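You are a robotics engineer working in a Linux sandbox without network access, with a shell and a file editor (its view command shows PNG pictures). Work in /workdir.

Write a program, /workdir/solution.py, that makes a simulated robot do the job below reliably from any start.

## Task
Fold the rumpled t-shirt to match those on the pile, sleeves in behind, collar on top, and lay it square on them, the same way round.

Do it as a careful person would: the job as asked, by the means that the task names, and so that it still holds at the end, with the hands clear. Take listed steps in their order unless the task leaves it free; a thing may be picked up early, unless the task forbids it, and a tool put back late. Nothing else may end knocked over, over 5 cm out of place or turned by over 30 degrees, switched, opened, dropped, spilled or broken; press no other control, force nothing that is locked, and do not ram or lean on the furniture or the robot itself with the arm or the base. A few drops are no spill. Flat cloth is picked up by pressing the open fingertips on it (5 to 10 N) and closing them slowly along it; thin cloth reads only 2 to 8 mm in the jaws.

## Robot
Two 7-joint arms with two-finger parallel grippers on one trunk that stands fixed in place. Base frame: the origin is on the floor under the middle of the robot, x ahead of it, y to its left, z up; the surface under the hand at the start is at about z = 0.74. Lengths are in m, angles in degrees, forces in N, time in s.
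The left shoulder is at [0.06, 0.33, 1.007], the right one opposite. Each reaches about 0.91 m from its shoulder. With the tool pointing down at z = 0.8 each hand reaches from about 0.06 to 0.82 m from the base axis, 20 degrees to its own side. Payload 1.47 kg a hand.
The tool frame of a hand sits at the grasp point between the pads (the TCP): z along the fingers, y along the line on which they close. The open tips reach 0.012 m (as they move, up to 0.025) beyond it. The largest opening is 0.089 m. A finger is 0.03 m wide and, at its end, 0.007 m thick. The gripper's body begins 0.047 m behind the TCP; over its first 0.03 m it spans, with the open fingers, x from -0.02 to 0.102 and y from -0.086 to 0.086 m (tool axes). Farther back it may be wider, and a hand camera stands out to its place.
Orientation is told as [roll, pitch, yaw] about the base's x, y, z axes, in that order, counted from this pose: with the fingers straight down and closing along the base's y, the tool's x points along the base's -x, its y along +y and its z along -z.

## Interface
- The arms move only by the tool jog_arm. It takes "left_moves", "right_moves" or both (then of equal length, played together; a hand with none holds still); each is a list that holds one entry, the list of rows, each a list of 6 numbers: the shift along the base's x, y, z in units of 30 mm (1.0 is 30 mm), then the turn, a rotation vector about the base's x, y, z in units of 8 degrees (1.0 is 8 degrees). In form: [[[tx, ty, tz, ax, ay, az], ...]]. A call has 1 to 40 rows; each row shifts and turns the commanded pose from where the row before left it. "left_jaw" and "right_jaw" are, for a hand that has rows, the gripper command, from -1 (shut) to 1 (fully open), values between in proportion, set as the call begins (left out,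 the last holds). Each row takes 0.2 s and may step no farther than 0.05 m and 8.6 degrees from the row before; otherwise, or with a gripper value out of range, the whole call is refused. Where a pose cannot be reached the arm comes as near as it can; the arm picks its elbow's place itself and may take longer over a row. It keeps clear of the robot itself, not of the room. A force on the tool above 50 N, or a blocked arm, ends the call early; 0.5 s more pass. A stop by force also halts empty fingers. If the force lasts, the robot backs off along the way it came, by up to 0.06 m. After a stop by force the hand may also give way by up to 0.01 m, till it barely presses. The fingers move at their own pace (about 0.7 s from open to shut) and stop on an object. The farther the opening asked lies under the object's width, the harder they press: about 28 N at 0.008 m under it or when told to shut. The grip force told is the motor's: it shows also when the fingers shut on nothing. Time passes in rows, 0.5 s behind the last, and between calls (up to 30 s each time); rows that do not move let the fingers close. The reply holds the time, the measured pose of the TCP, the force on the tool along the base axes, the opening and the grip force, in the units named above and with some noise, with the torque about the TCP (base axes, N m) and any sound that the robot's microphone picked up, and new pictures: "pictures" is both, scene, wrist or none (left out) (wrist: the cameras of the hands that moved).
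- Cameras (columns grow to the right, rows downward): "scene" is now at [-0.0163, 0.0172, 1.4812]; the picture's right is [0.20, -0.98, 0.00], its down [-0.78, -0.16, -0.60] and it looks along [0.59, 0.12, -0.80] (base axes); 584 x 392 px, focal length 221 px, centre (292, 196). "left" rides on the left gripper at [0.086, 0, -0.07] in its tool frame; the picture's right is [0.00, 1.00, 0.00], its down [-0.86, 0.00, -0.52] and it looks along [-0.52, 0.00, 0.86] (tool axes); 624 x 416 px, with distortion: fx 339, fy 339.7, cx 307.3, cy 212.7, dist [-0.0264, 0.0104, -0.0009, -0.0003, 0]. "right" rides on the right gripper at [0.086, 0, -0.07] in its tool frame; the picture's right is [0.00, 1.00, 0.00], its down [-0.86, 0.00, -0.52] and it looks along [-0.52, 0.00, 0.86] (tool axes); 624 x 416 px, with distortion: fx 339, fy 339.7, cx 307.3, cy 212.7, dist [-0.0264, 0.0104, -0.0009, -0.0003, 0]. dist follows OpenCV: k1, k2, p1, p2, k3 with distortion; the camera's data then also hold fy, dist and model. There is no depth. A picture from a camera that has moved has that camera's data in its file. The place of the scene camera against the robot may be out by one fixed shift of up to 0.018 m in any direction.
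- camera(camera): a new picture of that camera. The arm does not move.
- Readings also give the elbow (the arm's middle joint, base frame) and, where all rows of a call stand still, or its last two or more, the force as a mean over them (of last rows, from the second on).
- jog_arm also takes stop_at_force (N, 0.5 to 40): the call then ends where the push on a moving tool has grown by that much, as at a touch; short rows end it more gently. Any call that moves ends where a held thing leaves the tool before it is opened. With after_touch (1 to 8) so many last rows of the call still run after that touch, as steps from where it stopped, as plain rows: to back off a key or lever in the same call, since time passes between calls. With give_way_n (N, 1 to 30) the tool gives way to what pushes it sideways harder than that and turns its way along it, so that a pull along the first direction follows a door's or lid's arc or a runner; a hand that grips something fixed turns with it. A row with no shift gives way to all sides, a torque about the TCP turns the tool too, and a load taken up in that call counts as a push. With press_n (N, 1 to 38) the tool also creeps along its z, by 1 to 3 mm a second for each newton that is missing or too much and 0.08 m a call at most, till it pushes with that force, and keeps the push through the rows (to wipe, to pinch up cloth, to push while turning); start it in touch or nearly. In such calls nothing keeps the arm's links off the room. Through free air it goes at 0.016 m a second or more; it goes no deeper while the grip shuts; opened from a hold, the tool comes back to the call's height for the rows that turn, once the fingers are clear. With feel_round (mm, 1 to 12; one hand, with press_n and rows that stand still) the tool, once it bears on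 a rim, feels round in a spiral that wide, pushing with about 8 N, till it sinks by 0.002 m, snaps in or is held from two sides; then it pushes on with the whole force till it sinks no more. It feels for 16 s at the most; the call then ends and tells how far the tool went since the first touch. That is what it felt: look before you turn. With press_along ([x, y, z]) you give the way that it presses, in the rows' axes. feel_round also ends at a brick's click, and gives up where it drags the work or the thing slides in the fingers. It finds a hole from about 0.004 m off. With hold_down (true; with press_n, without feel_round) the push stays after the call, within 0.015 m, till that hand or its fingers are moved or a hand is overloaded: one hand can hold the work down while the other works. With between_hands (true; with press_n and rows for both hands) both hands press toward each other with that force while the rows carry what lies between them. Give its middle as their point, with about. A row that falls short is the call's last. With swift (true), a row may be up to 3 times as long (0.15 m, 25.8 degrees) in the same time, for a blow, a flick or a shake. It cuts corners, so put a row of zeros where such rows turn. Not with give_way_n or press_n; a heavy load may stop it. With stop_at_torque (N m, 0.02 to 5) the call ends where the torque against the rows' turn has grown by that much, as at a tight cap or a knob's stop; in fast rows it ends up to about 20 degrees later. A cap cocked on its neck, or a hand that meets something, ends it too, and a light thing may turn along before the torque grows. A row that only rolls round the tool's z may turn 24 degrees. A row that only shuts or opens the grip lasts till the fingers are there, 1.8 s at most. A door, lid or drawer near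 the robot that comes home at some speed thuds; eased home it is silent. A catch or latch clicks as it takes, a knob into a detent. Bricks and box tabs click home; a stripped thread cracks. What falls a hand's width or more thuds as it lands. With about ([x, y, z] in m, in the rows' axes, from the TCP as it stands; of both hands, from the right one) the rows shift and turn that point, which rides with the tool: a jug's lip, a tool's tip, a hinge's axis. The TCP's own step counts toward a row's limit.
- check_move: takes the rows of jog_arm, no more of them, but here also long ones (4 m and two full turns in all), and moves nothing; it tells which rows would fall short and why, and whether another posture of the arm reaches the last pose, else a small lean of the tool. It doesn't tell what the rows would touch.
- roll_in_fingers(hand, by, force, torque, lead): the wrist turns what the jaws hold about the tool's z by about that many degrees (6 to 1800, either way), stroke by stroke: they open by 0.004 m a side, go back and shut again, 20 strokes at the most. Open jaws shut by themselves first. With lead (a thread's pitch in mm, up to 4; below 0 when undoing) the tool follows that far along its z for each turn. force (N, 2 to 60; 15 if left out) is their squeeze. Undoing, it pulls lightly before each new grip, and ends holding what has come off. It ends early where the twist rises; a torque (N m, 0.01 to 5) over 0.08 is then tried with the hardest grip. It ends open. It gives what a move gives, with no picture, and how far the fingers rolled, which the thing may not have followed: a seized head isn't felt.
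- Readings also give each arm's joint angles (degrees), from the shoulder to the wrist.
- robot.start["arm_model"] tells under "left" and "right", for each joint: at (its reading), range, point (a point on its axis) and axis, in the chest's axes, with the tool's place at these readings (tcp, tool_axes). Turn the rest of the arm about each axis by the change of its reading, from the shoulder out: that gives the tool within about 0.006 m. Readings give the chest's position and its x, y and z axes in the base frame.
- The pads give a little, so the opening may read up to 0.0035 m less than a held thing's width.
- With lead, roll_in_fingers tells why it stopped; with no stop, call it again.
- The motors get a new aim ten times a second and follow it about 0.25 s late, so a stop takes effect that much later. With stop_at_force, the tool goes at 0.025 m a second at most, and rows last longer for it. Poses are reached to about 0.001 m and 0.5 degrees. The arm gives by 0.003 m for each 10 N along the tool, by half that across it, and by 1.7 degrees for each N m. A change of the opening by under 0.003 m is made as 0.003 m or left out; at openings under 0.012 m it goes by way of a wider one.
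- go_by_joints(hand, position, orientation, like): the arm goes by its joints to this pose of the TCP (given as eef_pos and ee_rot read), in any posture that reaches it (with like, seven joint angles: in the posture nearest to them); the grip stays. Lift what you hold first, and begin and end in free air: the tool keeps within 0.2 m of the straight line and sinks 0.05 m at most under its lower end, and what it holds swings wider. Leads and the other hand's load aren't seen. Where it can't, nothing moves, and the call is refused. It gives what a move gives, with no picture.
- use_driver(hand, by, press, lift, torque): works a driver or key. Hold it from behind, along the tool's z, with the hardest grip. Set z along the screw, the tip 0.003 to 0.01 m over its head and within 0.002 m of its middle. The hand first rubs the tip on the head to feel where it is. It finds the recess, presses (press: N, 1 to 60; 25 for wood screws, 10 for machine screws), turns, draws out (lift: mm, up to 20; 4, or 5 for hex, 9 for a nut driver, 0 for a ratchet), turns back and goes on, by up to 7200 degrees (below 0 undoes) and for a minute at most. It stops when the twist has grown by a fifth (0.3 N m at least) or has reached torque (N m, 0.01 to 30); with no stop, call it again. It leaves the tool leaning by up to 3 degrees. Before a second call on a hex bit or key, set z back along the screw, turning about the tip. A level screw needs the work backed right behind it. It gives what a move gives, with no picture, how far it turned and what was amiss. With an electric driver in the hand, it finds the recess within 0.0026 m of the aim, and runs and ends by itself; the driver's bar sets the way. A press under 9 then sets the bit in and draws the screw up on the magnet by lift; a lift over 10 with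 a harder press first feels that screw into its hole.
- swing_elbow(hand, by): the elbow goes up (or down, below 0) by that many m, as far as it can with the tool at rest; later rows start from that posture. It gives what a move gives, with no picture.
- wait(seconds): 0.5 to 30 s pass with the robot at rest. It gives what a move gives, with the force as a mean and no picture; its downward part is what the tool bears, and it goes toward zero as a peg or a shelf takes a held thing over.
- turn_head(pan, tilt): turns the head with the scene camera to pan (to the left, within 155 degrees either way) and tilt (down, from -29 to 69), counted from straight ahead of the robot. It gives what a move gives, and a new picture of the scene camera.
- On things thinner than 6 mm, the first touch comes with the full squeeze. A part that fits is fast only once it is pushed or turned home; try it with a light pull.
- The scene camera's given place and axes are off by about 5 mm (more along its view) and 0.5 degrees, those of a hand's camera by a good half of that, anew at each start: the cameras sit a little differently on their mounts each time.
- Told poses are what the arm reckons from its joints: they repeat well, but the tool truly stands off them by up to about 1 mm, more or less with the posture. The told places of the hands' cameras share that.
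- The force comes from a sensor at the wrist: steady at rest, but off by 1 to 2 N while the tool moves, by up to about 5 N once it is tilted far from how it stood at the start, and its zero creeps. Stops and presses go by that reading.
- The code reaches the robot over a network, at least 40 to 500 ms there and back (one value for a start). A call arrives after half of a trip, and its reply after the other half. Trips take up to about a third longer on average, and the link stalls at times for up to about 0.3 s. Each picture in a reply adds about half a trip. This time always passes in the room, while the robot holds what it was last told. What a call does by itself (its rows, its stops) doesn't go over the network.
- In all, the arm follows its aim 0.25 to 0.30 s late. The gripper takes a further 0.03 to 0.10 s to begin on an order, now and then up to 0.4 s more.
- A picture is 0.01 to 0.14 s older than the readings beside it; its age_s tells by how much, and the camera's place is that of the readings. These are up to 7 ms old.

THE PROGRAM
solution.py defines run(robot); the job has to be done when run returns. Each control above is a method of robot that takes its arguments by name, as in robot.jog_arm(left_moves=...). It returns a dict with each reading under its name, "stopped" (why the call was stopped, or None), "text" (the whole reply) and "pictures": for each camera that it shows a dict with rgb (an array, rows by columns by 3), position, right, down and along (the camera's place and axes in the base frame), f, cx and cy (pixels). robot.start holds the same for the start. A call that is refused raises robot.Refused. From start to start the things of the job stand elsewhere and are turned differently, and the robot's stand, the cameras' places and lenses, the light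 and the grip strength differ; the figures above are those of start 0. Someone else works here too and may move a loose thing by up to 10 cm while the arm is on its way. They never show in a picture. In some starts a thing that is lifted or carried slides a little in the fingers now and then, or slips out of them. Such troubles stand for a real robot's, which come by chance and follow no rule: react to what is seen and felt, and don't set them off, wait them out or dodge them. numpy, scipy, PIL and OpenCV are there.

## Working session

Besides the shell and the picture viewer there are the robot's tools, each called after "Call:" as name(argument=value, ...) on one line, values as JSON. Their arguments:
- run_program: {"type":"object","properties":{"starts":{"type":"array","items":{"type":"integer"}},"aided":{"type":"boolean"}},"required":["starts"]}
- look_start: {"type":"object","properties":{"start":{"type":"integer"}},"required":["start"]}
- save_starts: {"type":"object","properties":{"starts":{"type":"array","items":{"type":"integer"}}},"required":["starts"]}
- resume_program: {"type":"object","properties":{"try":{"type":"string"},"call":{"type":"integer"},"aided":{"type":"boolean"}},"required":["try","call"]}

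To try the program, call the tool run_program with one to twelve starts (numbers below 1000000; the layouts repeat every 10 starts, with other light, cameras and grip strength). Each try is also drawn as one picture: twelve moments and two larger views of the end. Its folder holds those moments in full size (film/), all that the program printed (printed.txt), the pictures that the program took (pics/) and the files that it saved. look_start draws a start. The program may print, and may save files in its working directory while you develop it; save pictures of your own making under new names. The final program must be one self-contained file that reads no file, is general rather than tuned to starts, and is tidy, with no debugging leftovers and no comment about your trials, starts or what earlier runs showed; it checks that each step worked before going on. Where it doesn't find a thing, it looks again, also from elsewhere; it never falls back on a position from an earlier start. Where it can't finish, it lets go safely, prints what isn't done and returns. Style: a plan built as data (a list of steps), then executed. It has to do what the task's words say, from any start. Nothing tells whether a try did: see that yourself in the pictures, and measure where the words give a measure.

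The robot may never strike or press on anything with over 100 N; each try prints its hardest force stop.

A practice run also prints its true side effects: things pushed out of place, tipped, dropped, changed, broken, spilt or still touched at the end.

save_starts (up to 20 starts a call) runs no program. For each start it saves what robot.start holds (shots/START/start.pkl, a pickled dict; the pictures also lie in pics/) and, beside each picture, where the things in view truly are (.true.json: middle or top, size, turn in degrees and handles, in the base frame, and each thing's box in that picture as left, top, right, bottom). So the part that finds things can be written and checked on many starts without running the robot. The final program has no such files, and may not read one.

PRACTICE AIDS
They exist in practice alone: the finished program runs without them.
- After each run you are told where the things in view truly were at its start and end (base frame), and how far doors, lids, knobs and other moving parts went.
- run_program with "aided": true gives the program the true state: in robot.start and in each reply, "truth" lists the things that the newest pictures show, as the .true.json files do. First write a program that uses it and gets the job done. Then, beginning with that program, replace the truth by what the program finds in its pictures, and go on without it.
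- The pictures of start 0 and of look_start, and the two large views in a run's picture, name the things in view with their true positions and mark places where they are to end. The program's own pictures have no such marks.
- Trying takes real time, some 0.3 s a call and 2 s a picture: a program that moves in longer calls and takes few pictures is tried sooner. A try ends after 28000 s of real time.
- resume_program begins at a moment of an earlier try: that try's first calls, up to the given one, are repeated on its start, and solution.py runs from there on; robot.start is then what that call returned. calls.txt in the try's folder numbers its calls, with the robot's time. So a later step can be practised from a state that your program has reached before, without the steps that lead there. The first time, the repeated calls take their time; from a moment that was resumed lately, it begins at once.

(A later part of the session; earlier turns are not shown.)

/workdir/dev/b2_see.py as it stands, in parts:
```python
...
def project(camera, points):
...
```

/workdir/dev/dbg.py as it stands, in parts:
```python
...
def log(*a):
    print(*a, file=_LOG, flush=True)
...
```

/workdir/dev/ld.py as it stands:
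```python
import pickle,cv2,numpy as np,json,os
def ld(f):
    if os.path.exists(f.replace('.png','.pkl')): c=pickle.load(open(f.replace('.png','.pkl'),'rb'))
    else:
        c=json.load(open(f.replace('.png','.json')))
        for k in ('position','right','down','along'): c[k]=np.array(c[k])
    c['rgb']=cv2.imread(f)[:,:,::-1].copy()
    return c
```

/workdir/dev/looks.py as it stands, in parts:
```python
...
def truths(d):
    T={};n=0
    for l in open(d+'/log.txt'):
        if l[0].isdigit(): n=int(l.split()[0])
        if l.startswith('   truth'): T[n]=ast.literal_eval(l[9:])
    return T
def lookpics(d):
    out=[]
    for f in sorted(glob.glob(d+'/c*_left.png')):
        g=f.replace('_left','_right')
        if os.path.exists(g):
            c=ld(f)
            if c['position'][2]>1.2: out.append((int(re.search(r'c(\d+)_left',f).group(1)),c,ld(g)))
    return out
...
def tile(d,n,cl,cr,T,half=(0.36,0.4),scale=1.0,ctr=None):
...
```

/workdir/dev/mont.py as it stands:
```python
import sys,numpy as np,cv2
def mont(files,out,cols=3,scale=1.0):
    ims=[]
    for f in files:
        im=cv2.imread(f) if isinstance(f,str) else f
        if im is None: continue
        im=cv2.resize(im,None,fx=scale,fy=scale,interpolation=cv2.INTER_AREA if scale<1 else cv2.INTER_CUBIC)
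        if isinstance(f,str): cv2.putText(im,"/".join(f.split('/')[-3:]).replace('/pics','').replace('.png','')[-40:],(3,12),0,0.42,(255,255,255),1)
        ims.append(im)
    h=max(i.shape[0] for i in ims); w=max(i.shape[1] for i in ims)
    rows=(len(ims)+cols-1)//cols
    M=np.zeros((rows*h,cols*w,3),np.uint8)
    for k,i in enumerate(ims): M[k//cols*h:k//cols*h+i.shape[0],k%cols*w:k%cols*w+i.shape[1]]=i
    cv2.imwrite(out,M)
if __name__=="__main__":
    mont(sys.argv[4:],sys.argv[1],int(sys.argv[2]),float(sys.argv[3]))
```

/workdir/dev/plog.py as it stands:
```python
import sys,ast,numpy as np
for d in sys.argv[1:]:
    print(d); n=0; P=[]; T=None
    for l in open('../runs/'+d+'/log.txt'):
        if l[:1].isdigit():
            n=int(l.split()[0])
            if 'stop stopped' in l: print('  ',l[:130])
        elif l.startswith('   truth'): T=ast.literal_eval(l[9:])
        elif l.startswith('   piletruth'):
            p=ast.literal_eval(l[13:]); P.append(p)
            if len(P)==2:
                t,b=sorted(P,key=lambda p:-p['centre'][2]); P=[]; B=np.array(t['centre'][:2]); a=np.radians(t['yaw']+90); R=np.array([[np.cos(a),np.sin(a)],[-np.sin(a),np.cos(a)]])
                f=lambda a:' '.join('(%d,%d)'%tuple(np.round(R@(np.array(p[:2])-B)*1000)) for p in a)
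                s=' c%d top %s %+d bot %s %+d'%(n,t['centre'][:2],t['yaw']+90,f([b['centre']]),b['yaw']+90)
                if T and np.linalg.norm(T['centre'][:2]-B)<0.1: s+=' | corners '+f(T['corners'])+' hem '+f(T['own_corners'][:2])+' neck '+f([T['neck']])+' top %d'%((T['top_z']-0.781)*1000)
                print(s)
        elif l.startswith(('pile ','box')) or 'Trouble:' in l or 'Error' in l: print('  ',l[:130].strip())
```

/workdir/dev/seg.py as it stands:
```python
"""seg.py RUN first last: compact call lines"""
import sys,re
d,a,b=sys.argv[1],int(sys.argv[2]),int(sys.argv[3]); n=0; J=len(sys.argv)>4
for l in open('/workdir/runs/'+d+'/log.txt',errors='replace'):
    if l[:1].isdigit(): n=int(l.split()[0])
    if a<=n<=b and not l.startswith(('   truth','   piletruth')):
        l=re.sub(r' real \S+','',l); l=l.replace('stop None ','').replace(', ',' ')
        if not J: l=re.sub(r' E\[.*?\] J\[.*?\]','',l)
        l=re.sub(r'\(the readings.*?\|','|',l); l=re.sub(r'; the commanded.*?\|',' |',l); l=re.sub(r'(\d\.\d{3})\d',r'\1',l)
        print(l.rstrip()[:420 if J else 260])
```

View /tmp/m.png

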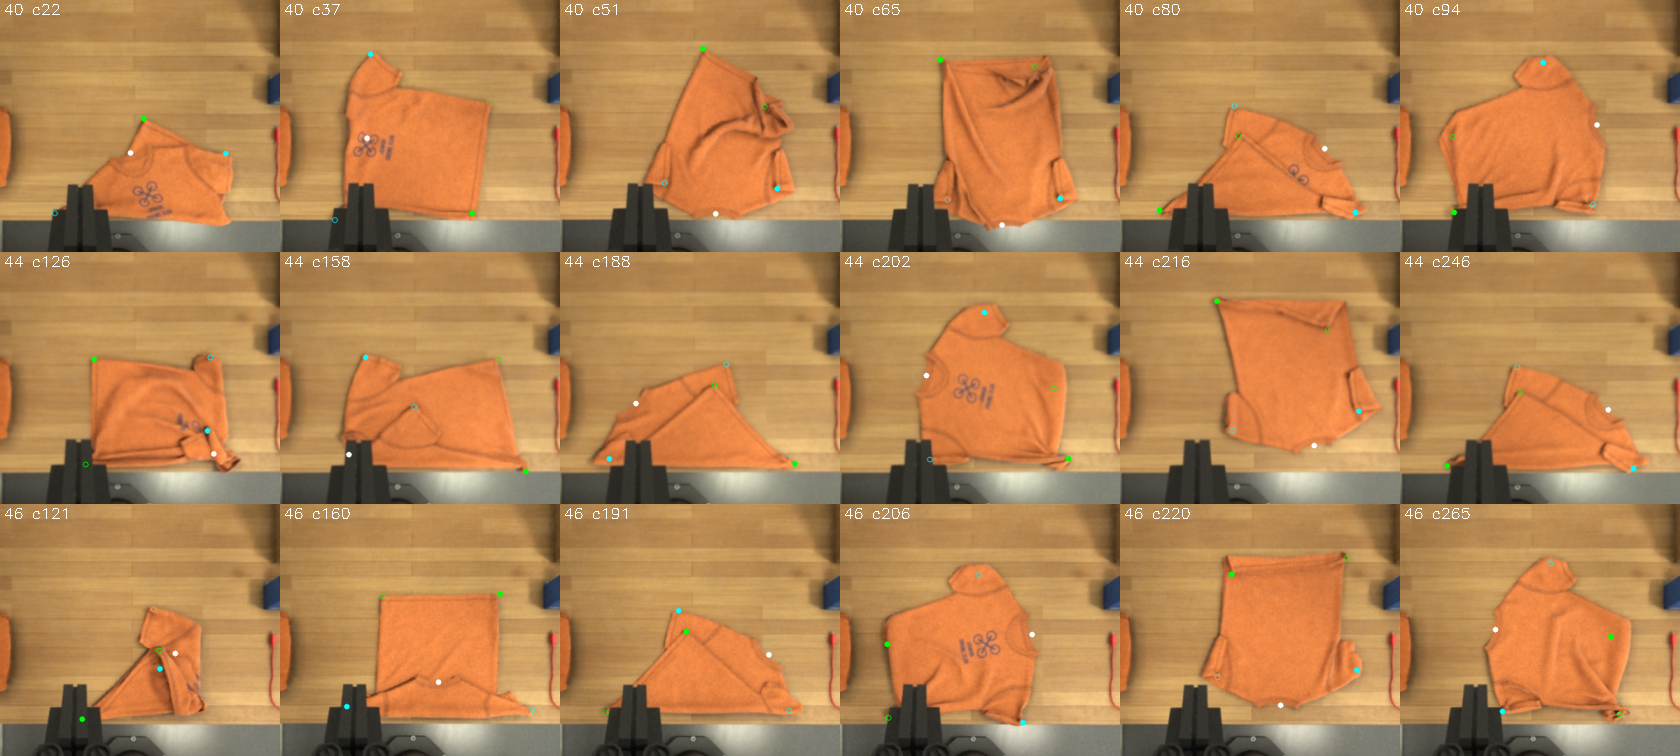

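```bash
cd /workdir/dev; cat packs.py; cat chk.py; ls ../runs/037_start43/film; python3 -c "
import cv2
im=cv2.imread('../runs/037_start43/film.png'); print(im.shape)"
```

```text
"""packs.py px cols STEPNAME RUNS: top view of the look that follows the last such step"""
import sys,re,glob
from core import *
from ld import ld
from mont import mont
px,cols,name=int(sys.argv[1]),int(sys.argv[2]),sys.argv[3]; ims=[]
for d in sys.argv[4:]:
    n=0; hit=None; armed=False; last=None
    for l in open(d+'/log.txt',errors='replace'):
        if l[:1].isdigit(): n=int(l.split()[0])
        elif l.startswith('STEP'): armed=name in l and (hit is None or 'slide' not in name)
        elif armed and l.startswith(('packet','pile ')):
            v=[float(x) for x in re.findall(r'-?\d+\.\d*',l)]; hit=(n,v[:2],l.startswith('pile')); armed=False
    if not hit: continue
    n,c,pile=hit
    cam=ld(d+'/c%03d_left.png'%n); z=0.795 if pile else 0.755
    g=np.linspace(0.16,-0.16,px); P=np.dstack([c[0]+g[:,None]+0*g,c[1]+g[None]+0*g[:,None],np.full((px,px),z)])
    u,v=project(cam,P); im=cv2.remap(cam['rgb'][:,:,::-1].copy(),u,v,cv2.INTER_CUBIC)
    im=np.clip(im*(200/np.percentile(im[...,2],90)),0,255).astype(np.uint8)
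    cv2.putText(im,d.split('start')[-1]+' c%d'%n,(3,14),0,0.5,(255,255,255),1); ims.append(im)
mont(ims,'/tmp/m.png',cols)
"""measures of packet, stack at the station, stack at home"""
import sys,re,ast,os
from core import *
from ld import ld
def marks(d):
    n=0; step=None; out=[]; first=True
    for l in open(d+'/log.txt',errors='replace'):
        if l[:1].isdigit(): n=int(l.split()[0])
        elif l.startswith('STEP'): step=l[5:].strip(); first=True
        elif step and first and l.startswith(('packet','pile ')) and step.startswith(('fold the collar','draw it','slide the pile back')):
            out.append((step[:5],n,[float(x) for x in re.findall(r'-?\d+\.\d*',l)[:2]])); first=False
    return out
def look(d,n,at,z):
    V=[View(ld(d+'/c%03d_%s.png'%(n,h)),z) for h in HANDS if os.path.exists(d+'/c%03d_%s.png'%(n,h))]
    m=min(blobs(agreed(V,'cloth'),0.02),key=lambda m:np.linalg.norm(GRID[m].mean(0)-at)); b=Box(m,0)
    return V,m,b,m&agreed(V,'print',0.004)
if __name__=='__main__':
  for d in sys.argv[1:]:
    s=d[-7:]; seen=set()
    for k,n,at in marks(d):
        if k in seen: continue
        seen.add(k)
        V,m,b,p=look(d,n,at,0.757 if k=='fold ' else 0.795)
        o=b.own(GRID[p]) if p.any() else np.zeros((1,2)); top=np.percentile(o[:,0],97); dr=o[o[:,0]>top-0.06]
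        s+=' | %s %d x %d jut %d near>mark %d far %d y %d'%(k,*b.size*1000,b.jut*1000,(top+b.size[0]/2)*1000,(b.size[0]/2-top)*1000,dr[:,1].mean()*1000)
    print(s)
00_0s.png
01_22s.png
02_59s.png
03_81s.png
04_103s.png
05_141s.png
06_199s.png
07_255s.png
08_319s.png
09_396s.png
10_553s.png
11_635s.png
(1000, 1280, 3)
```

View /workdir/runs/037_start48/film.png

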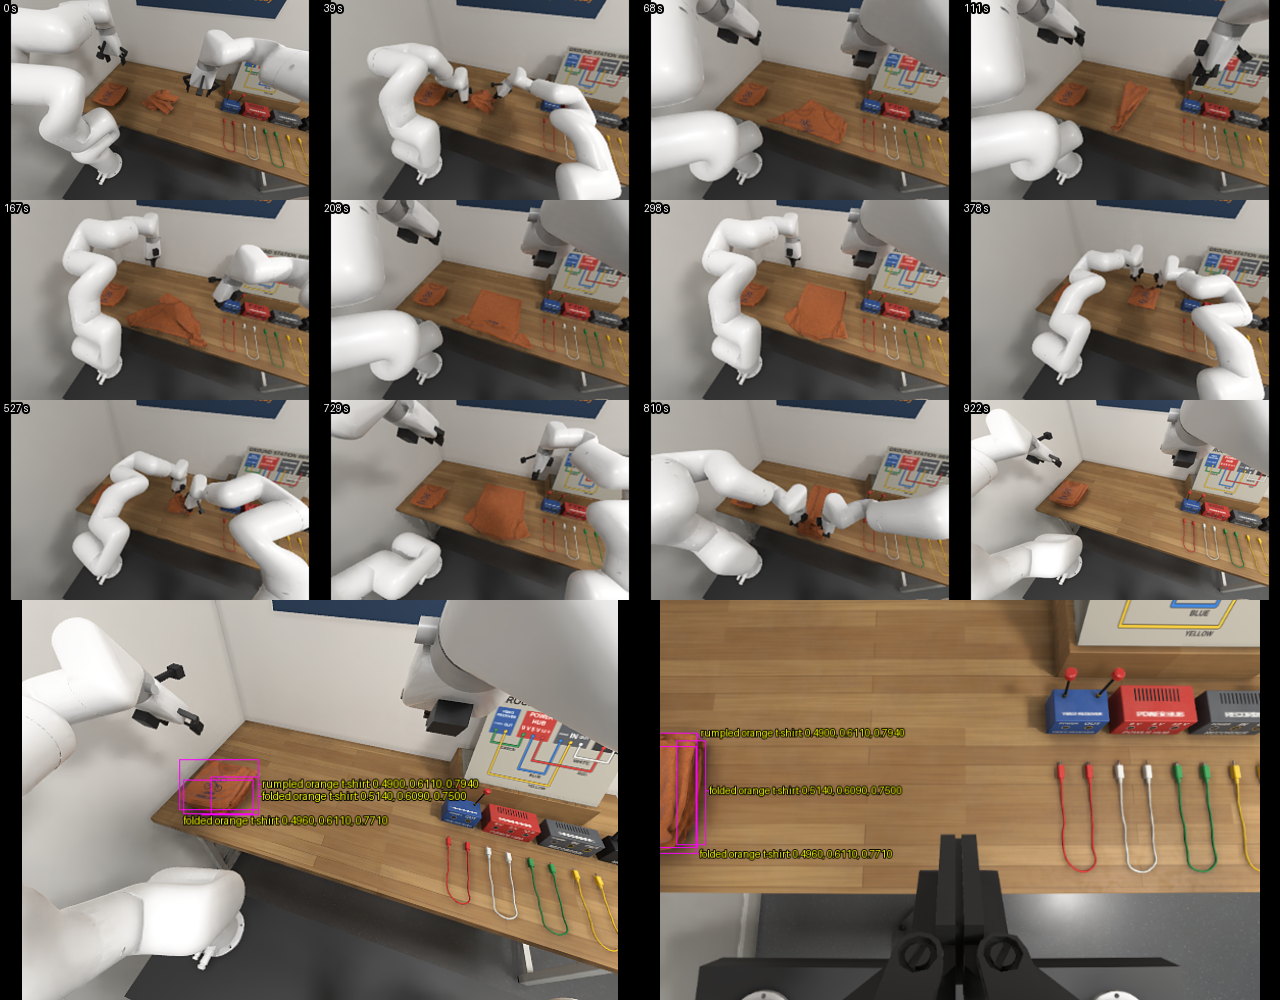

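```bash
cd /workdir/dev; python3 packs.py 330 3 "pile back" ../runs/037_start4[023789]; python3 plog.py 037_start40 037_start42 037_start43 037_start47 037_start48 037_start49 | grep -v "changed by" | cut -c1-220 | tail -50
```

```text
037_start43
 c6 top [0.454, 0.407] +1 bot (9,5) -1
   pile [0.457 0.406] [0.229 0.207] angle 1.5 flare 3.0 jut 0.003 print 0.0038 [-0.044  0.009] creases 15
 c203 top [0.454, 0.407] +1 bot (9,5) -1
   pile [0.457 0.406] [0.229 0.207] angle 1.3 flare 2.9 jut 0.003 print 0.0038 [-0.044  0.009] creases 15
   pile [ 0.425 -0.005] [0.232 0.205] angle -1.2 flare 0.7 jut 0.003 print 0.0035 [-0.048  0.006] creases 18
   pile [ 0.423 -0.004] [0.236 0.234] angle -2.3 flare -1.8 jut 0.005 print 0.0052 [-0.048 -0.004] creases 37
 c233 top [0.453, 0.409] +2 bot (11,-3) +1 | corners (-103,102) (-107,-104) (119,-100) (116,119) hem (108,69) (110,-47) neck (99,3) top 33
   pile [0.453 0.412] [0.233 0.231] angle 2.6 flare 1.1 jut 0.004 print 0.0040 [-0.045 -0.002] creases 33
037_start47
 c5 top [0.504, 0.607] +1 bot (9,5) -1
   pile [0.507 0.608] [0.232 0.209] angle 1.2 flare 2.9 jut 0.004 print 0.0038 [-0.043  0.008] creases 16
 c355 top [0.504, 0.607] +1 bot (9,5) -1
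   pile [0.507 0.608] [0.233 0.21 ] angle 1.3 flare 3.1 jut 0.004 print 0.0039 [-0.042  0.008] creases 17
   pile [0.445 0.083] [0.236 0.21 ] angle -2.3 flare 2.1 jut 0.004 print 0.0030 [-0.046  0.007] creases 17
   pile [0.441 0.078] [0.234 0.233] angle -4.8 flare -0.2 jut 0.004 print 0.0049 [-0.039 -0.005] creases 26
 c388 top [0.496, 0.614] +3 bot (15,-9) +0 | corners (-101,100) (-111,-111) (102,-123) (125,95) hem (110,40) (89,-80) neck (110,-14) top 34
   pile [0.499 0.61 ] [0.235 0.232] angle 0.6 flare 1.3 jut 0.006 print 0.0041 [-0.04  -0.006] creases 29
 c399 top [0.496, 0.614] +3 bot (15,-9) +0
   pile [0.5   0.613] [0.235 0.217] angle 0.8 flare 4.9 jut 0.004 print 0.0040 [-0.043  0.01 ] creases 18
   <run_path>.Trouble: enough
037_start48
 c6 top [0.505, 0.607] +1 bot (8,5) -1
   pile [0.508 0.607] [0.229 0.205] angle 1.3 flare 3.1 jut 0.003 print 0.0038 [-0.041  0.008] creases 14
 c148 top [0.505, 0.607] +1 bot (8,5) -1
   pile [0.508 0.607] [0.23  0.206] angle 1.7 flare 3.0 jut 0.003 print 0.0039 [-0.041  0.008] creases 15
   pile [0.425 0.069] [0.231 0.209] angle -2.5 flare 2.6 jut 0.003 print 0.0031 [-0.049  0.006] creases 17
   pile [0.429 0.065] [0.242 0.209] angle -2.5 flare -0.6 jut 0.005 print 0.0050 [-0.04  -0.013] creases 26
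 c181 top [0.485, 0.61] +1 bot (13,-3) -1 | corners (-104,89) (-91,-98) (131,-107) (136,96) hem (133,51) (135,-37) neck (111,-4) top 40
   pile [0.496 0.605] [0.236 0.206] angle 0.3 flare 1.2 jut 0.007 print 0.0041 [-0.038 -0.008] creases 28
 c192 top [0.482, 0.61] +1 bot (14,-4) -1
   pile [0.487 0.609] [0.231 0.207] angle 0.6 flare 3.3 jut 0.003 print 0.0038 [-0.043  0.008] creases 15
 c316 top [0.482, 0.61] +1 bot (14,-4) -1
   pile [0.487 0.609] [0.231 0.207] angle 0.6 flare 3.3 jut 0.003 print 0.0038 [-0.043  0.008] creases 15
   pile [0.43  0.058] [0.236 0.208] angle -0.4 flare 2.6 jut 0.003 print 0.0030 [-0.051  0.007] creases 18
   pile [0.43  0.061] [0.231 0.21 ] angle 1.0 flare 0.5 jut 0.003 print 0.0049 [-0.039 -0.01 ] creases 41
 c349 top [0.496, 0.611] +1 bot (18,-2) +1 | corners (-106,93) (-89,-99) (117,-107) (114,107) hem (112,47) (112,-49) neck (96,-13) top 43
   pile [0.502 0.61 ] [0.229 0.213] angle 2.4 flare 1.5 jut 0.002 print 0.0040 [-0.038 -0.002] creases 38
037_start49
 c6 top [0.404, 0.357] +1 bot (9,5) -1
   pile [0.404 0.36 ] [0.231 0.206] angle 1.1 flare 2.9 jut 0.002 print 0.0041 [-0.044  0.008] creases 16
 c92 top [0.404, 0.357] +1 bot (9,5) -1
   pile [0.404 0.36 ] [0.231 0.206] angle 1.2 flare 2.8 jut 0.002 print 0.0041 [-0.044  0.009] creases 16
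   pile [ 0.418 -0.033] [0.229 0.205] angle 1.1 flare 2.8 jut 0.003 print 0.0031 [-0.048  0.006] creases 17
   pile [ 0.419 -0.04 ] [0.236 0.227] angle -1.6 flare 0.8 jut 0.005 print 0.0048 [-0.048 -0.007] creases 24
 c122 top [0.4, 0.364] +1 bot (13,-5) +1 | corners (-111,-93) (108,-120) (130,86) (-109,94) hem (121,36) (114,-52) neck (103,-13) top 38
   pile [0.4   0.363] [0.238 0.223] angle -1.4 flare 1.0 jut 0.005 print 0.0040 [-0.051 -0.008] creases 28
 c133 top [0.4, 0.364] +1 bot (13,-5) +1
   pile [0.4   0.366] [0.231 0.211] angle 0.6 flare 3.8 jut 0.004 print 0.0041 [-0.045  0.01 ] creases 17
   <run_path>.Trouble: enough
```

View /tmp/m.png

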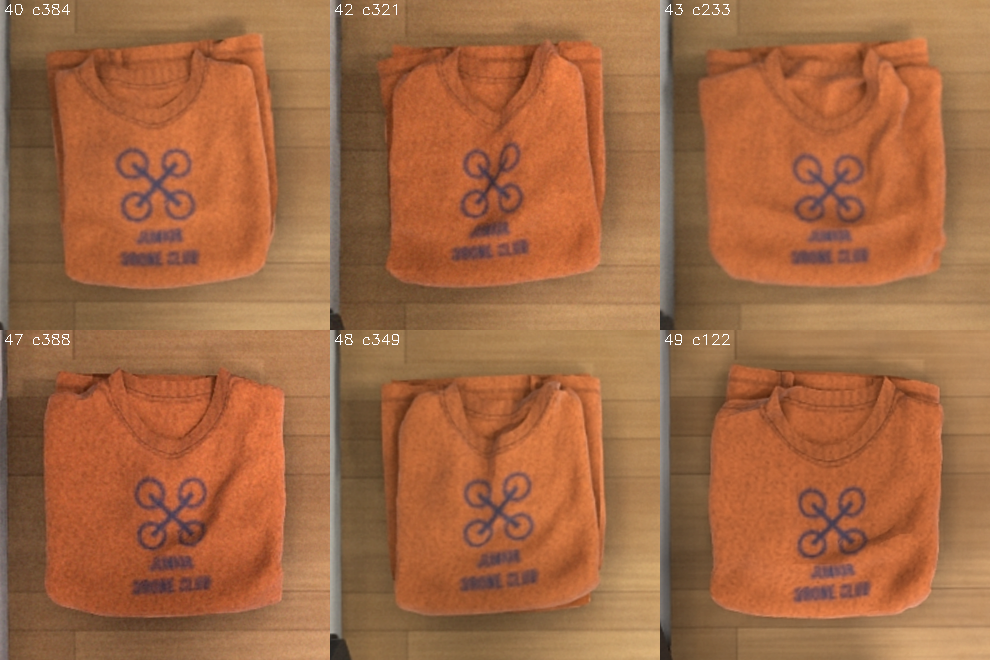

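```bash
cd /workdir/dev; python3 - <<'E'
from looks import *
ims=[]
for d,ns in (('037_start42',(249,261,274)),('037_start48',(277,289,302)),('037_start40',(317,329,341)),('037_start43',(164,177,189)),('037_start49',(53,66,78)),('037_start47',(53,65,78))):
    d='../runs/'+d; T=truths(d); L={n:(a,b) for n,a,b in lookpics(d)}
    for n in ns:
        a,b=L[n]; t=T[n]; c=np.array(t['neck'][:2])+[0.12,0]
        g=np.linspace(0.17,-0.17,210); g2=np.linspace(0.28,-0.28,346); P=np.dstack([c[0]+g[:,None]+0*g2,c[1]+g2[None]+0*g[:,None],np.full((210,346),0.748)])
        out=[]
        for cam in (a,b):
            u,v=project(cam,P); out.append(cv2.remap(cam['rgb'][:,:,::-1].copy(),u,v,cv2.INTER_CUBIC))
        im=np.concatenate([out[1][:,:173],out[0][:,173:]],1)
        im=np.clip((im*(200/np.percentile(im[...,2],90))-30)*1.3,0,255).astype(np.uint8)
        cv2.putText(im,d[-2:]+' c%d'%n,(3,14),0,0.5,(255,255,255),1); ims.append(im)
mont(ims,'/tmp/m.png',3,1.25)
E
```

```text
(no output)
```

View /tmp/m.png

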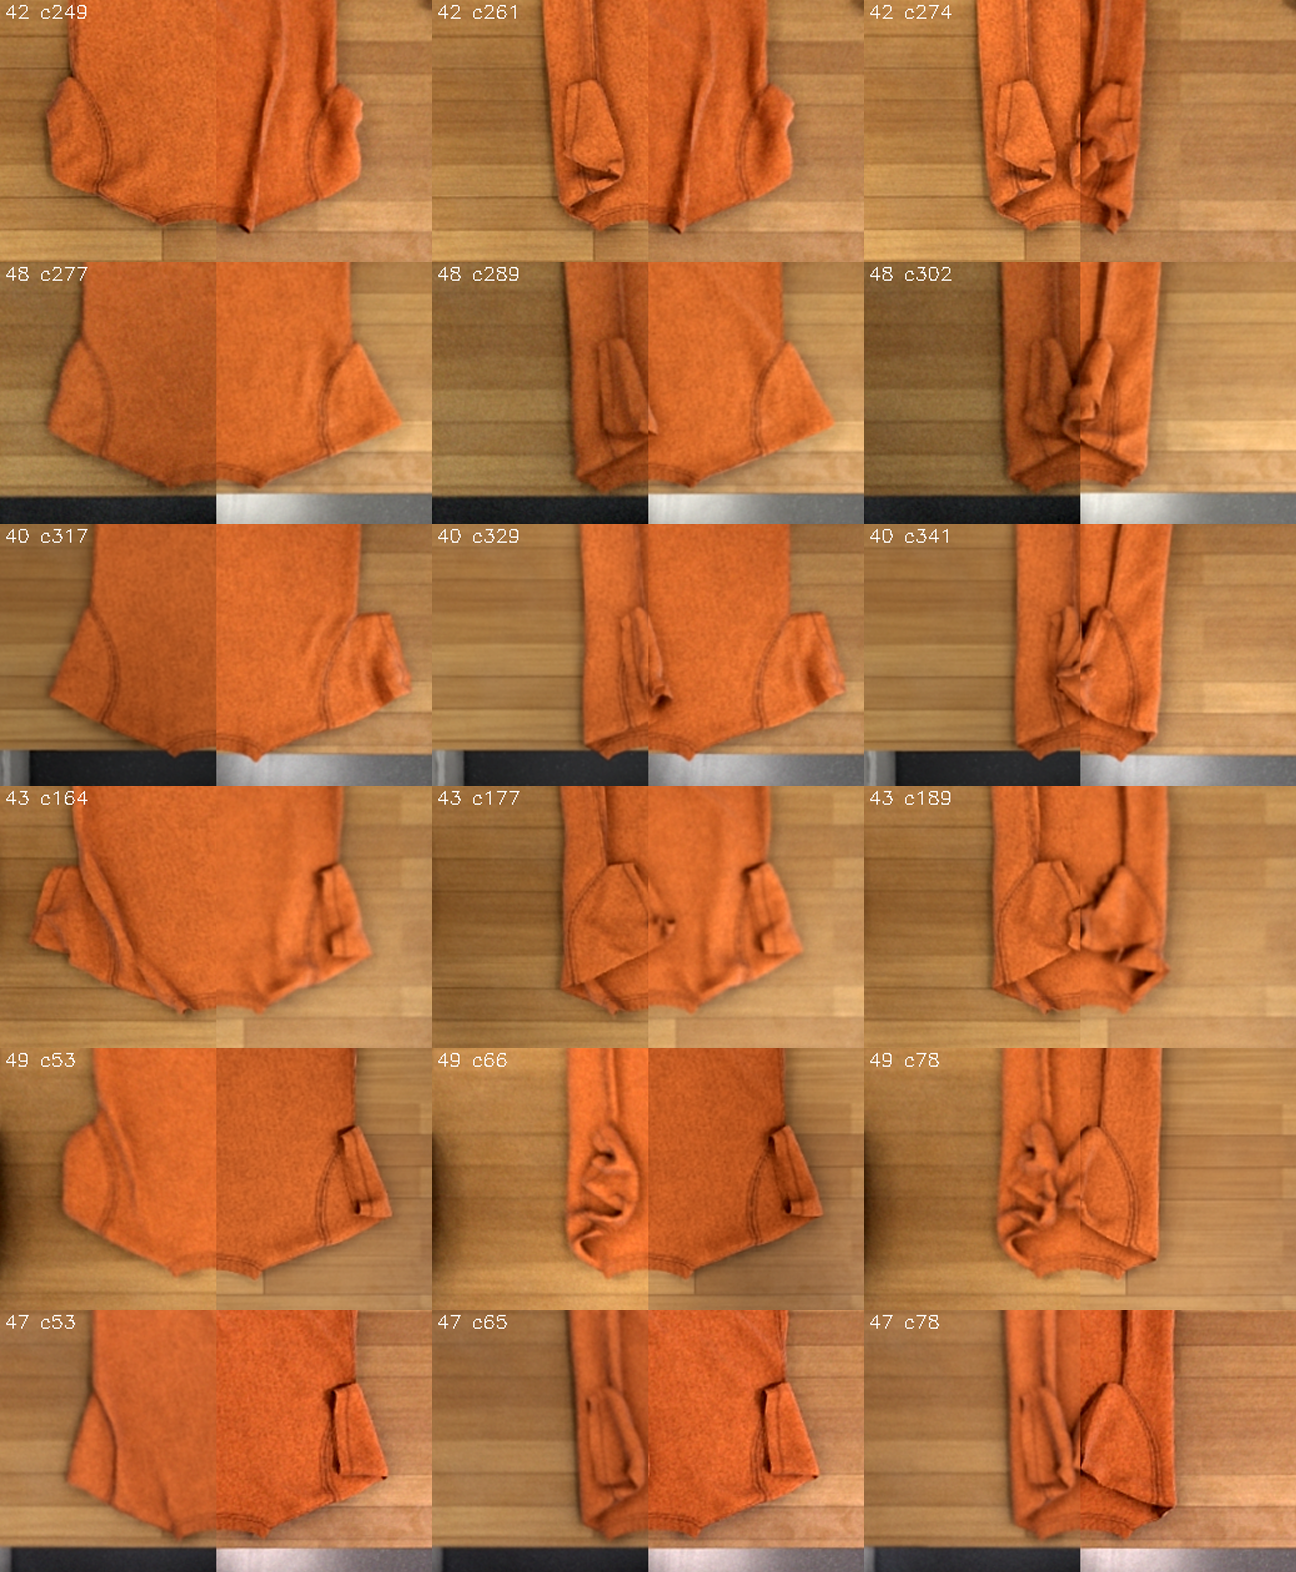

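```bash
cd /workdir/dev; python3 - <<'E'
import glob,re,numpy as np
R=[]
for d in sorted(glob.glob('../runs/03[4-7]_start*')):
    step=None; home=None; strip=None; juts=[]
    for l in open(d+'/log.txt',errors='replace'):
        if l.startswith('STEP'): step=l[5:].strip(); first=True
        v=[float(x) for x in re.findall(r'-?\d+\.\d*',l)] if l.startswith(('pile ','packet','side jut','collar')) else None
        if l.startswith('pile ') and home is None: home=v[2:4]
        if l.startswith('packet') and v[2]>0.4: strip=v
        if l.startswith('collar'): col=v
        if l.startswith('packet') and v[2]<0.3 and step.startswith('fold the collar') and first:
            first=False; R.append([*home,strip[3],col[1]-col[0],col[3]-col[2],v[2],v[3],v[6]]); print(d[-11:],(np.array(R[-1])*1000).round().astype(int),l.split('creases')[1].strip())
R=np.array(R)*1000; print(R.mean(0).round(1),R.std(0).round(1))
E
python3 seg.py 037_start40 37 51 | cut -c1-230
```

```text
034_start20 [230 207 216 209 216 236 220  15] 15
034_start21 [235 211 217 194 218 239 222   8] 17
034_start22 [229 206 202 184 206 225 210   8] 12
034_start23 [233 210 218 202 218 226 228   5] 30
034_start24 [227 205 207 208 204 208 220   3] 23
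034_start25 [231 208 217 214 204 230 231   6] 16
034_start26 [228 206 205 200 206 239 216  10] 13
034_start27 [230 207 215 202 218 232 223   7] 21
034_start28 [232 209 207 194 209 236 210  11] 20
034_start29 [231 207 226 210 229 224 229   5] 35
036_start30 [229 207 208 207 203 222 212  12] 11
036_start31 [229 207 199 188 200 230 204   8] 22
036_start32 [229 207 211 214 208 224 224   8] 18
036_start33 [228 205 214 211 214 233 219   7] 17
036_start34 [230 208 200 186 206 218 208   5] 20
036_start36 [230 206 197 205 191 229 212  10] 20
036_start37 [231 209 215 209 218 230 220   6] 11
036_start38 [229 207 200 196 200 229 207  13] 23
036_start39 [236 210 233 226 228 217 246   5] 21
037_start40 [230 207 207 186 209 226 214   5] 17
037_start42 [229 205 202 201 197 224 216  11] 22
037_start42 [229 205 210 182 212 221 212  19] 37
037_start43 [229 207 219 214 219 228 228   4] 22
037_start47 [232 209 222 212 224 241 236  11] 36
037_start47 [232 209 212 203 214 227 216  19] 13
037_start47 [232 209 227 220 227 236 237  11] 19
037_start48 [229 205 208 187 211 230 213  14] 26
037_start48 [229 205 210 185 213 226 217   6] 41
037_start49 [231 206 211 212 212 231 223  13] 11
037_start49 [231 206 233 224 225 229 259  17] 20
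[230.3 207.2 212.3 202.9 211.9 228.2 221.1   9.4] [ 2.   1.7  9.3 12.2  9.3  6.9 11.8  4.3]
37 jog_arm t 98.8 |l [0.376 0.209 1.299] [0.1 42.1 179.9] F[-0.9 0.5 -0.2] o0.0 g19.9 |r [0.377 -0.131 1.299] [0.1 42.1 -179.7] F[-0.1 1.7 -0.6] o0.0 g22.6
area 0.148 print 0.005
fit [ 0.512 -0.163] 81.0 miss 0.005 warp 0.027 overlap 0.808
hem 0.339
fit [ 0.512 -0.163] 81.0 miss 0.005 warp 0.027 overlap 0.808
hem 0.339
fit [ 0.512 -0.163] 81.0 miss 0.005 warp 0.027 overlap 0.808
hem 0.339
STEP lay it face down
risk 0.0 {'left': (0 [19.0 -14.0 0.0 125.0 0.0 70.0 11.0]) 'right': (0 [16.0 32.0 0.0 66.0 0.0 82.0 25.0])}
38 go_by_joints t 101.9 |l [0.439 0.199 1.011] [0.0 0.0 172.1] F[-0.2 0.5 0.5] o0.0 g20.3 |r [0.377 -0.131 1.299] [0.1 42.1 -179.7] F[-0.2 1.5 -0.4] o0.0 g22.2
39 go_by_joints t 104.9 |l [0.439 0.199 1.010] [0.0 0.0 172.1] F[-0.1 -0.1 0.3] o0.0 g19.8 |r [0.660 -0.152 1.010] [0.0 0.0 172.0] F[0.4 0.1 0.4] o0.0 g22.6
40 jog_arm t 106.7 |l [0.355 -0.108 0.824] [-0.3 -0.1 171.6] F[0.6 0.6 0.7] o0.030 g0.1 |r [0.670 -0.151 0.826] [-0.1 0.0 172.1] F[0.5 0.3 0.3] o0.030 g0.0
41 jog_arm t 107.9 |l [0.355 -0.109 0.772] [0.2 -0.1 172.1] F[-0.1 0.2 0.1] o0.030 g0.0 |r [0.668 -0.153 0.770] [0.0 -0.1 171.5] F[0.3 -0.1 0.1] o0.030 g0.1
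42 jog_arm t 109.1 |l [0.356 -0.109 0.767] [0.2 0.1 172.1] F[-0.7 0.5 3.7] o0.030 g0.3 |r [0.670 -0.151 0.767] [-0.3 0.1 171.6] F[-1.6 0.5 6.0] o0.030 g0.0
43 jog_arm t 110.7 |l [0.357 -0.108 0.767] [0.2 0.4 172.2] F[0.8 1.8 5.5] o0.002 g28.2 |r [0.670 -0.150 0.767] [-0.2 0.5 171.8] F[0.9 2.4 5.3] o0.001 g28.4
44 jog_arm t 113.2 |l [0.498 0.158 1.235] [0.2 -0.4 89.6] F[0.4 -0.2 -0.3] o0.002 g28.4 |r [0.498 -0.161 1.233] [0.4 -0.5 89.5] F[0.6 0.0 -0.4] o0.001 g28.5
45 jog_arm t 114.9 stop stopped in row 1 (right hand): the force on the tool changed by as much as was asked |l [0.498 0.175 1.237] [0.2 -0.3 89.6] F[-0.2 -2.9 0.3] o0.002 g27.6 |r [0.497 -0.177 1.235] [0.3 -0.5 89.6] F[0.3 2.5 -0
span 0.3410369163560373
46 jog_arm t 120.5 |l [0.795 0.171 0.784] [-14.8 3.1 89.1] F[-0.6 -1.4 0.4] o0.002 g28.2 |r [0.797 -0.172 0.784] [-14.6 -3.0 90.1] F[0.2 1.8 0.1] o0.001 g28.2
47 jog_arm t 123.5 |l [0.831 0.170 0.844] [-23.6 4.9 88.7] F[-0.3 0.2 0.1] o0.029 g0.0 |r [0.831 -0.171 0.843] [-23.5 -5.1 90.8] F[-0.2 1.3 0.1] o0.030 g0.0
48 jog_arm t 125.6 |l [0.660 0.198 1.008] [0.0 -0.2 89.6] F[-0.1 0.1 0.5] o0.029 g0.0 |r [0.660 -0.171 1.008] [0.0 0.1 90.0] F[0.5 0.2 0.3] o0.029 g0.0
49 go_by_joints t 129.3 |l [0.376 0.209 1.299] [-0.1 42.1 180.0] F[-0.6 0.3 0.2] o0.029 g0.0 |r [0.661 -0.172 1.007] [0.0 0.1 89.9] F[0.3 0.3 0.3] o0.029 g0.1
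50 go_by_joints t 132.3 |l [0.376 0.208 1.299] [-0.1 42.1 180.0] F[-0.5 0.2 0.0] o0.029 g0.1 |r [0.376 -0.130 1.300] [0.0 41.9 179.7] F[0.1 1.4 -0.7] o0.029 g0.1
51 jog_arm t 133.5 |l [0.376 0.209 1.299] [-0.1 42.1 180.0] F[-0.5 0.2 -0.3] o0.0 g22.8 |r [0.376 -0.130 1.300] [0.0 41.9 -179.8] F[-0.4 1.5 -0.6] o0.0 g22.6
area 0.135 print 0.0
fit [ 0.796 -0.068] 171.0 miss 0.006 warp 0.039 overlap 0.740
hem 0.265
flat bare 0.152 creases 97 tips [0.334 0.215] [ 0.381 -0.211]
fit [ 0.796 -0.068] 171.0 miss 0.006 warp 0.039 overlap 0.740
hem 0.265
STEP lay it face down
risk 0.0 {'left': (360 [12.0 29.0 -0.0 71.0 0.0 80.0 18.0]) 'right': (360 [14.0 30.0 -0.0 69.0 0.0 81.0 -42.0])}
```

```bash
cd /workdir/dev; grep -E "^   (pile)?truth" ../runs/037_start48/log.txt | tail -3; cat plog.py; python3 chk.py ../runs/037_start4[023789] ../runs/036_start3[0-8]
```

```text
   truth {'centre': [0.49, 0.611, 0.794], 'corners': [[0.388, 0.702, 0.798], [0.409, 0.51, 0.793], [0.615, 0.506, 0.778], [0.608, 0.72, 0.785]], 'top_z': 0.825, 'own_corners': [[0.607, 0.66, 0.794], [0.609, 0.564, 0.795], [0.495, 0.573, 0.787], [0.462, 0.666, 0.79]], 'lies_open': 0.28, 'neck': [0.592, 0.6, 0.787]}
   piletruth {'centre': [0.496, 0.611, 0.771], 'size': [0.215, 0.244, 0.021], 'yaw': -89.0, 'tilt': 0, 'foot_top_z': [0.761, 0.781]}
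   piletruth {'centre': [0.514, 0.609, 0.75], 'size': [0.215, 0.244, 0.021], 'yaw': -89.0, 'tilt': 0, 'foot_top_z': [0.738, 0.762]}
import sys,ast,numpy as np
for d in sys.argv[1:]:
    print(d); n=0; P=[]; T=None
    for l in open('../runs/'+d+'/log.txt'):
        if l[:1].isdigit():
            n=int(l.split()[0])
            if 'stop stopped' in l: print('  ',l[:130])
        elif l.startswith('   truth'): T=ast.literal_eval(l[9:])
        elif l.startswith('   piletruth'):
            p=ast.literal_eval(l[13:]); P.append(p)
            if len(P)==2:
                t,b=sorted(P,key=lambda p:-p['centre'][2]); P=[]; B=np.array(t['centre'][:2]); a=np.radians(t['yaw']+90); R=np.array([[np.cos(a),np.sin(a)],[-np.sin(a),np.cos(a)]])
                f=lambda a:' '.join('(%d,%d)'%tuple(np.round(R@(np.array(p[:2])-B)*1000)) for p in a)
                s=' c%d top %s %+d bot %s %+d'%(n,t['centre'][:2],t['yaw']+90,f([b['centre']]),b['yaw']+90)
                if T and np.linalg.norm(T['centre'][:2]-B)<0.1: s+=' | corners '+f(T['corners'])+' hem '+f(T['own_corners'][:2])+' neck '+f([T['neck']])+' top %d'%((T['top_z']-0.781)*1000)
                print(s)
        elif l.startswith(('pile ','box')) or 'Trouble:' in l or 'Error' in l: print('  ',l[:130].strip())
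start40 | fold  221 x 204 jut 4 near>mark 144 far 77 y 8 | draw  238 x 210 jut 3 near>mark 130 far 108 y 4 | slide 234 x 213 jut 4 near>mark 130 far 103 y 10
start42 | fold  450 x 201 jut 17 near>mark 225 far 225 y 0 | draw  231 x 220 jut 6 near>mark 129 far 101 y 0 | slide 230 x 212 jut 6 near>mark 131 far 99 y 3
start43 | fold  224 x 230 jut 5 near>mark 139 far 84 y -2 | draw  236 x 234 jut 5 near>mark 121 far 114 y -3 | slide 233 x 231 jut 3 near>mark 123 far 109 y -2
start47 | fold  235 x 230 jut 10 near>mark 147 far 88 y -2 | draw  234 x 232 jut 4 near>mark 128 far 106 y -6 | slide 234 x 232 jut 5 near>mark 131 far 103 y -6
start48 | fold  225 x 205 jut 15 near>mark 155 far 69 y -12 | draw  242 x 209 jut 4 near>mark 130 far 111 y -14 | slide 236 x 206 jut 7 near>mark 131 far 104 y -6
start49 | fold  227 x 218 jut 11 near>mark 139 far 87 y -6 | draw  236 x 226 jut 4 near>mark 119 far 116 y -6 | slide 237 x 222 jut 4 near>mark 123 far 114 y -7
start30 | fold  219 x 214 jut 11 near>mark 131 far 87 y 4 | draw  252 x 225 jut 11 near>mark 136 far 115 y 1 | slide 252 x 218 jut 10 near>mark 141 far 110 y 4
start31 | fold  227 x 197 jut 6 near>mark 154 far 73 y 4 | draw  237 x 209 jut 9 near>mark 151 far 85 y 7 | slide 237 x 213 jut 9 near>mark 152 far 85 y 9
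start32 | fold  219 x 217 jut 8 near>mark 133 far 86 y -1 | draw  237 x 223 jut 6 near>mark 118 far 118 y 3 | slide 239 x 221 jut 8 near>mark 122 far 117 y 2
start33 | fold  231 x 219 jut 7 near>mark 138 far 93 y -12 | draw  245 x 226 jut 5 near>mark 123 far 121 y -10 | slide 239 x 220 jut 6 near>mark 122 far 117 y -10
start34 | fold  212 x 197 jut 7 near>mark 147 far 64 y 0 | draw  226 x 204 jut 6 near>mark 132 far 94 y -1 | slide 233 x 214 jut 9 near>mark 137 far 96 y 0
start35
start36 | fold  225 x 201 jut 10 near>mark 139 far 86 y 0 | draw  240 x 209 jut 6 near>mark 121 far 119 y 0 | slide 238 x 214 jut 2 near>mark 123 far 115 y 4
start37 | fold  224 x 220 jut 8 near>mark 140 far 84 y 8 | draw  240 x 229 jut 5 near>mark 127 far 113 y 5 | slide 238 x 227 jut 6 near>mark 131 far 107 y 13
start38 | fold  224 x 205 jut 12 near>mark 138 far 86 y -3 | draw  232 x 212 jut 5 near>mark 129 far 103 y -2 | slide 232 x 208 jut 8 near>mark 132 far 100 y -1
```

```bash
cd /workdir/dev; cat fake.py; cat story.py; cat resume.py | head -30; ls ../shots | head -30
```

```text
"""kinematic stand-in for the robot, to check planning offline"""
import pickle,sys,os,numpy as np
os.chdir('/tmp'); sys.path.insert(0,'/workdir')
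import solution as S
from solution import *
S.log=lambda *a: print('    ',*a) if VERB[0] else None
VERB=[1]
LAY={0:(0.35,0.69,(0.555,0.507),-0.33),1:(0.40,0.79,(0.604,0.607),-0.23),2:(0.25,0.69,(0.454,0.507),-0.33),3:(0.25,0.59,(0.454,0.407),-0.43),5:(0.30,0.54,(0.504,0.357),-0.48),6:(0.35,0.79,(0.555,0.607),-0.23),7:(0.30,0.79,(0.504,0.607),-0.23),9:(0.20,0.54,(0.404,0.357),-0.48)}
class R:
    class Refused(Exception): pass
    def __init__(s): s.start=pickle.load(open('/workdir/shots/0/start.pkl','rb'))
class Stop(Exception): pass
rect=np.array([[-.118,-.105],[.118,-.105],[.118,.105],[-.118,.105]]); bx=lambda p,a=0:Box(drawn(turned(rect,a)+p),a)
def job(L):
    J=Job(R()); f,w,p,r=LAY[L]
    class B: front=f; wall=w; left=p[1]-0.11; right=r; pile_at=np.array(p); middle=(left+r)/2
    J.bench=b=B; J.hands.wall,J.near,J.middle=w,max(f+0.02,0.33),b.middle
    J.centre=float(np.clip(0,b.right+0.3,b.left-0.3)); J.width=0.216; J.pile=bx(B.pile_at)
    for h in HANDS:
        P=pose((J.near+0.03,J.middle+SIDE[h]*0.17),1.3,180,(38,0)); J.hands.now[h+'_joint angles']=np.degrees(J.arm[h].postures(P[None],np.array([0.]))[0])
    def prep(choices,ew=True):
        out=[]
        for routes in choices:
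            risk,ch=plan(J.arm,routes,J.hands.wall,{h:J.hands.joints(h) for h in HANDS},ew); out.append('%.1f'%risk)
            if risk<1.5: break
        raise Stop('/'.join(out))
    J.hands.prepare=prep
    return J
def T(name,f):
    try: f()
    except (Stop,Trouble) as e: print(name,e,end=' | ')
if __name__=='__main__':
    import time
    VERB[0]=0
    for L in (1,0,6,7,2,3,5,9):
        J=job(L); print('L',L); m,c=J.middle,J.centre; A=np.array; t=time.time(); end=np.clip(J.bench.front+0.45,.77,.828); n=end-0.435
        J.home=J.pile; J.home.flare=2.9; J.pile_at=J.pile.middle; J.look_at_pile=lambda:None
        J.mask=drawn(turned(SHAPE,82)+[J.near+0.18,J.middle-0.17]); J.face_up=True; J.fit=Fit(J.mask,82)
        T('hem',J.lay_out)
        for a in (0,-6,6):
            J.mask=mask=drawn(turned(SHAPE-[0.24,0],180+a)+[n+0.24,c]); J.fit=f=Fit(mask,180); J.face_up=False
            if a==0: T('rehem',J.lay_out)
            T('left',lambda:J.fold_side(-1)); T('right',lambda:J.fold_side(1))
            J.mask=drawn(turned(np.clip(SHAPE,[0,-.105],[1,.105])-[0.24,0],180+a)+[n+0.24,c]); T('up',J.fold_collar)
            J.packet=bx([n+0.37,c],a); J.pile=J.home; J.pile_at=J.pile.middle; T('fetch',J.fetch_pile)
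            class Vw: cloth=J.pile.region(0)
            J.seen=[Vw]
            if a==0: T('offhome',J.take_off)
            J.pile=bx(J.station(),a); J.pile_at=J.pile.middle; T('stack',J.stack); T('back',J.return_pile); Vw.cloth=J.pile.region(0); T('off',J.take_off); print()
        print(round(time.time()-t))
"""compact story of a run"""
import sys,re,ast,numpy as np
from metrics import tips
AB={'spread the':'OPEN','draw out':'DRAW','lay it face':'LAY','stroke':'SWEEP','turn out':'TURN','fold the left':'L','fold the right':'R','fold the collar':'COL','slide the pile up':'FETCH','draw it onto':'STACK','slide the pile back':'BACK','take the shirt':'OFF'}
for d in sys.argv[1:]:
    s=d.split('start')[-1]+':'; n=0; last=None; seen=set()
    for l in open(d+'/log.txt',errors='replace'):
        l=l.rstrip()
        if l[:1].isdigit():
            n=int(l.split()[0])
            m=re.search(r'stop stopped in row \d+ \((\w)\w+ hand\): (.{30})',l)
            if m and 'changed' not in l: s+=' !%s:%s'%m.groups()
        elif l.startswith('   truth'): last=ast.literal_eval(l[9:])
        elif l.startswith('STEP'): s+=' |'+next((v for k,v in AB.items() if l[5:].startswith(k)),l[5:])+'@%d'%n; seen=set()
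        elif l.startswith(('TROUBLE','MISSED','AFRESH','END','ERR')) or 'Error' in l: s+=' '+l[:48].replace('the ','')
        else:
            k=l.split(' ')[0]
            if k in seen: continue
            seen.add(k)
            if k=='flat':
                v=[float(x) for x in re.findall(r'-?\d+\.?\d*',l)]; s+=' b%d c%d t%d/%d'%(v[0]*1000,v[1],-v[5]*1000,v[3]*1000)
            elif k=='fit': m=re.search(r'\] (\S+) miss.*overlap (\S+)',l); s+=' a%d o%s'%(float(m[1])%360,m[2][2:4])
            elif k=='hem': s+=' h%d'%(float(l[4:])*1000)
            elif k=='side': s+=' j%d d%d'%tuple(float(x)*1000 for x in re.findall(r'-?\d+\.\d*',l))
    print(s)


# ---- resume harness
ARM0 = {'arm_model': {'left': {'at': [51.68, -31.92, -17.38, 121.56, -9.06, 89.19, -143.02], 'range': [[-175.0, 175.0], [-116.0, 118.0], [-175.0, 175.0], [-3.0, 181.0], [-175.0, 175.0], [-95.0, 178.0], [-175.0, 175.0]], 'point': [[0.06, 0.33, 0.0], [0.06, 0.33, 0.0], [-0.0361, 0.4515, 0.2487], [0.0026, 0.4279, 0.2752], [0.2846, 0.2313, 0.3468], [0.2846, 0.2313, 0.3468], [0.3453, 0.1856, 0.2498]], 'axis': [[0.0, 0.0, -1.0], [0.7845, 0.6201, 0.0], [0.3279, -0.4148, -0.8488], [0.5914, 0.7907, -0.158], [-0.7993, 0.6007, 0.0142], [0.6008, 0.7994, -0.0005], [0.0003, 0.0004, 1.0]], 'slides': [False, False, False, False, False, False, False], 'tcp': [0.3453, 0.1855, 0.1], 'tool_axes': [[-1.0, -0.0009, 0.0003], [-0.0009, 1.0, -0.0004], [-0.0003, -0.0004, -1.0]]}, 'right': {'at': [24.33, 0.55, 4.17, 104.36, -0.06, 75.12, -151.56], 'range': [[-175.0, 175.0], [-116.0, 118.0], [-175.0, 175.0], [-3.0, 181.0], [-175.0, 175.0], [-95.0, 178.0], [-175.0, 175.0]], 'point': [[0.06, -0.33, 0.0], [0.06, -0.33, 0.0], [0.0626, -0.3288, 0.293], [0.1087, -0.3038, 0.2925], [0.4171, -0.1363, 0.2793], [0.4171, -0.1363, 0.2793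], [0.4838, -0.1001, 0.1823]], 'axis': [[0.0, 0.0, 1.0], [-0.412, 0.9112, 0.0], [0.0087, 0.0039, 1.0], [-0.4772, 0.8788, 0.0007], [0.8491, 0.4613, -0.2572], [-0.4775, 0.8786, -0.0004], [-0.0002, -0.0005, -1.0]], 'slides': [False, False, False, False, False, False, False], 'tcp': [0.4838, -0.1002, 0.0325], 'tool_axes': [[-1.0, -0.0013, 0.0002], [-0.0013, 1.0, -0.0005], [-0.0002, -0.0005, -1.0]]}}, 'chest position': [-0.0001, -0.0001, 1.0071]}
LAY = {0:(0.35,0.69,(0.555,0.507),-0.33),4:(0.35,0.69,(0.555,0.507),-0.33),1:(0.40,0.79,(0.604,0.607),-0.23),2:(0.25,0.69,(0.454,0.507),-0.33),3:(0.25,0.59,(0.454,0.407),-0.43),5:(0.30,0.54,(0.504,0.357),-0.48),6:(0.35,0.79,(0.555,0.607),-0.23),7:(0.30,0.79,(0.504,0.607),-0.23),8:(0.30,0.79,(0.504,0.607),-0.23),9:(0.20,0.54,(0.404,0.357),-0.48)}
def resumed(robot, L):
    class P:
        start = {**ARM0, **robot.start}
        def __getattr__(s, k): return getattr(robot, k)
    J = Job(P()); f, w, p, r = LAY[L]
    rect = np.array([[-.114, -.104], [.114, -.104], [.114, .104], [-.114, .104]])
    class B: front = f; wall = w; left = p[1] - 0.11; right = r; pile_at = np.array(p); middle = (left + r) / 2; pile_mask = drawn(rect * 1.25 + p + [0.01, 0.03])
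    J.bench = b = B; J.hands.wall, J.near, J.middle = w, max(f + 0.02, 0.33), b.middle
    J.width = 0.216; J.centre = float(np.clip(0, b.right + 0.3, b.left - 0.3))
    J.pile = Box(drawn(rect + p + [0, 0.003]), 0)
    return J
def run(robot):
    try:
        log("variant", V)
        experiment(robot)
    except Exception:
        import traceback
        log("ERR", traceback.format_exc())
0
1
10
11
12
13
14
15
16
17
18
19
2
3
4
5
6
7
8
9
```

```bash
cd /workdir/dev; python3 - <<'E'
from looks import *
ims=[]
for d,ns in (('037_start49',(235,250,265,280,295,310,328,352,367,382,397,412)),('037_start47',(106,121,136,151,166,180)),('037_start40',(190,204,218,232,246,260))):
    d='../runs/'+d; T=truths(d); L={n:(a,b) for n,a,b in lookpics(d)}
    ims+=[tile(d,n,*L[min(L,key=lambda k:abs(k-n))],T,scale=0.7) for n in ns]
mont(ims,'/tmp/m.png',6)
E
```

```text
(no output)
```

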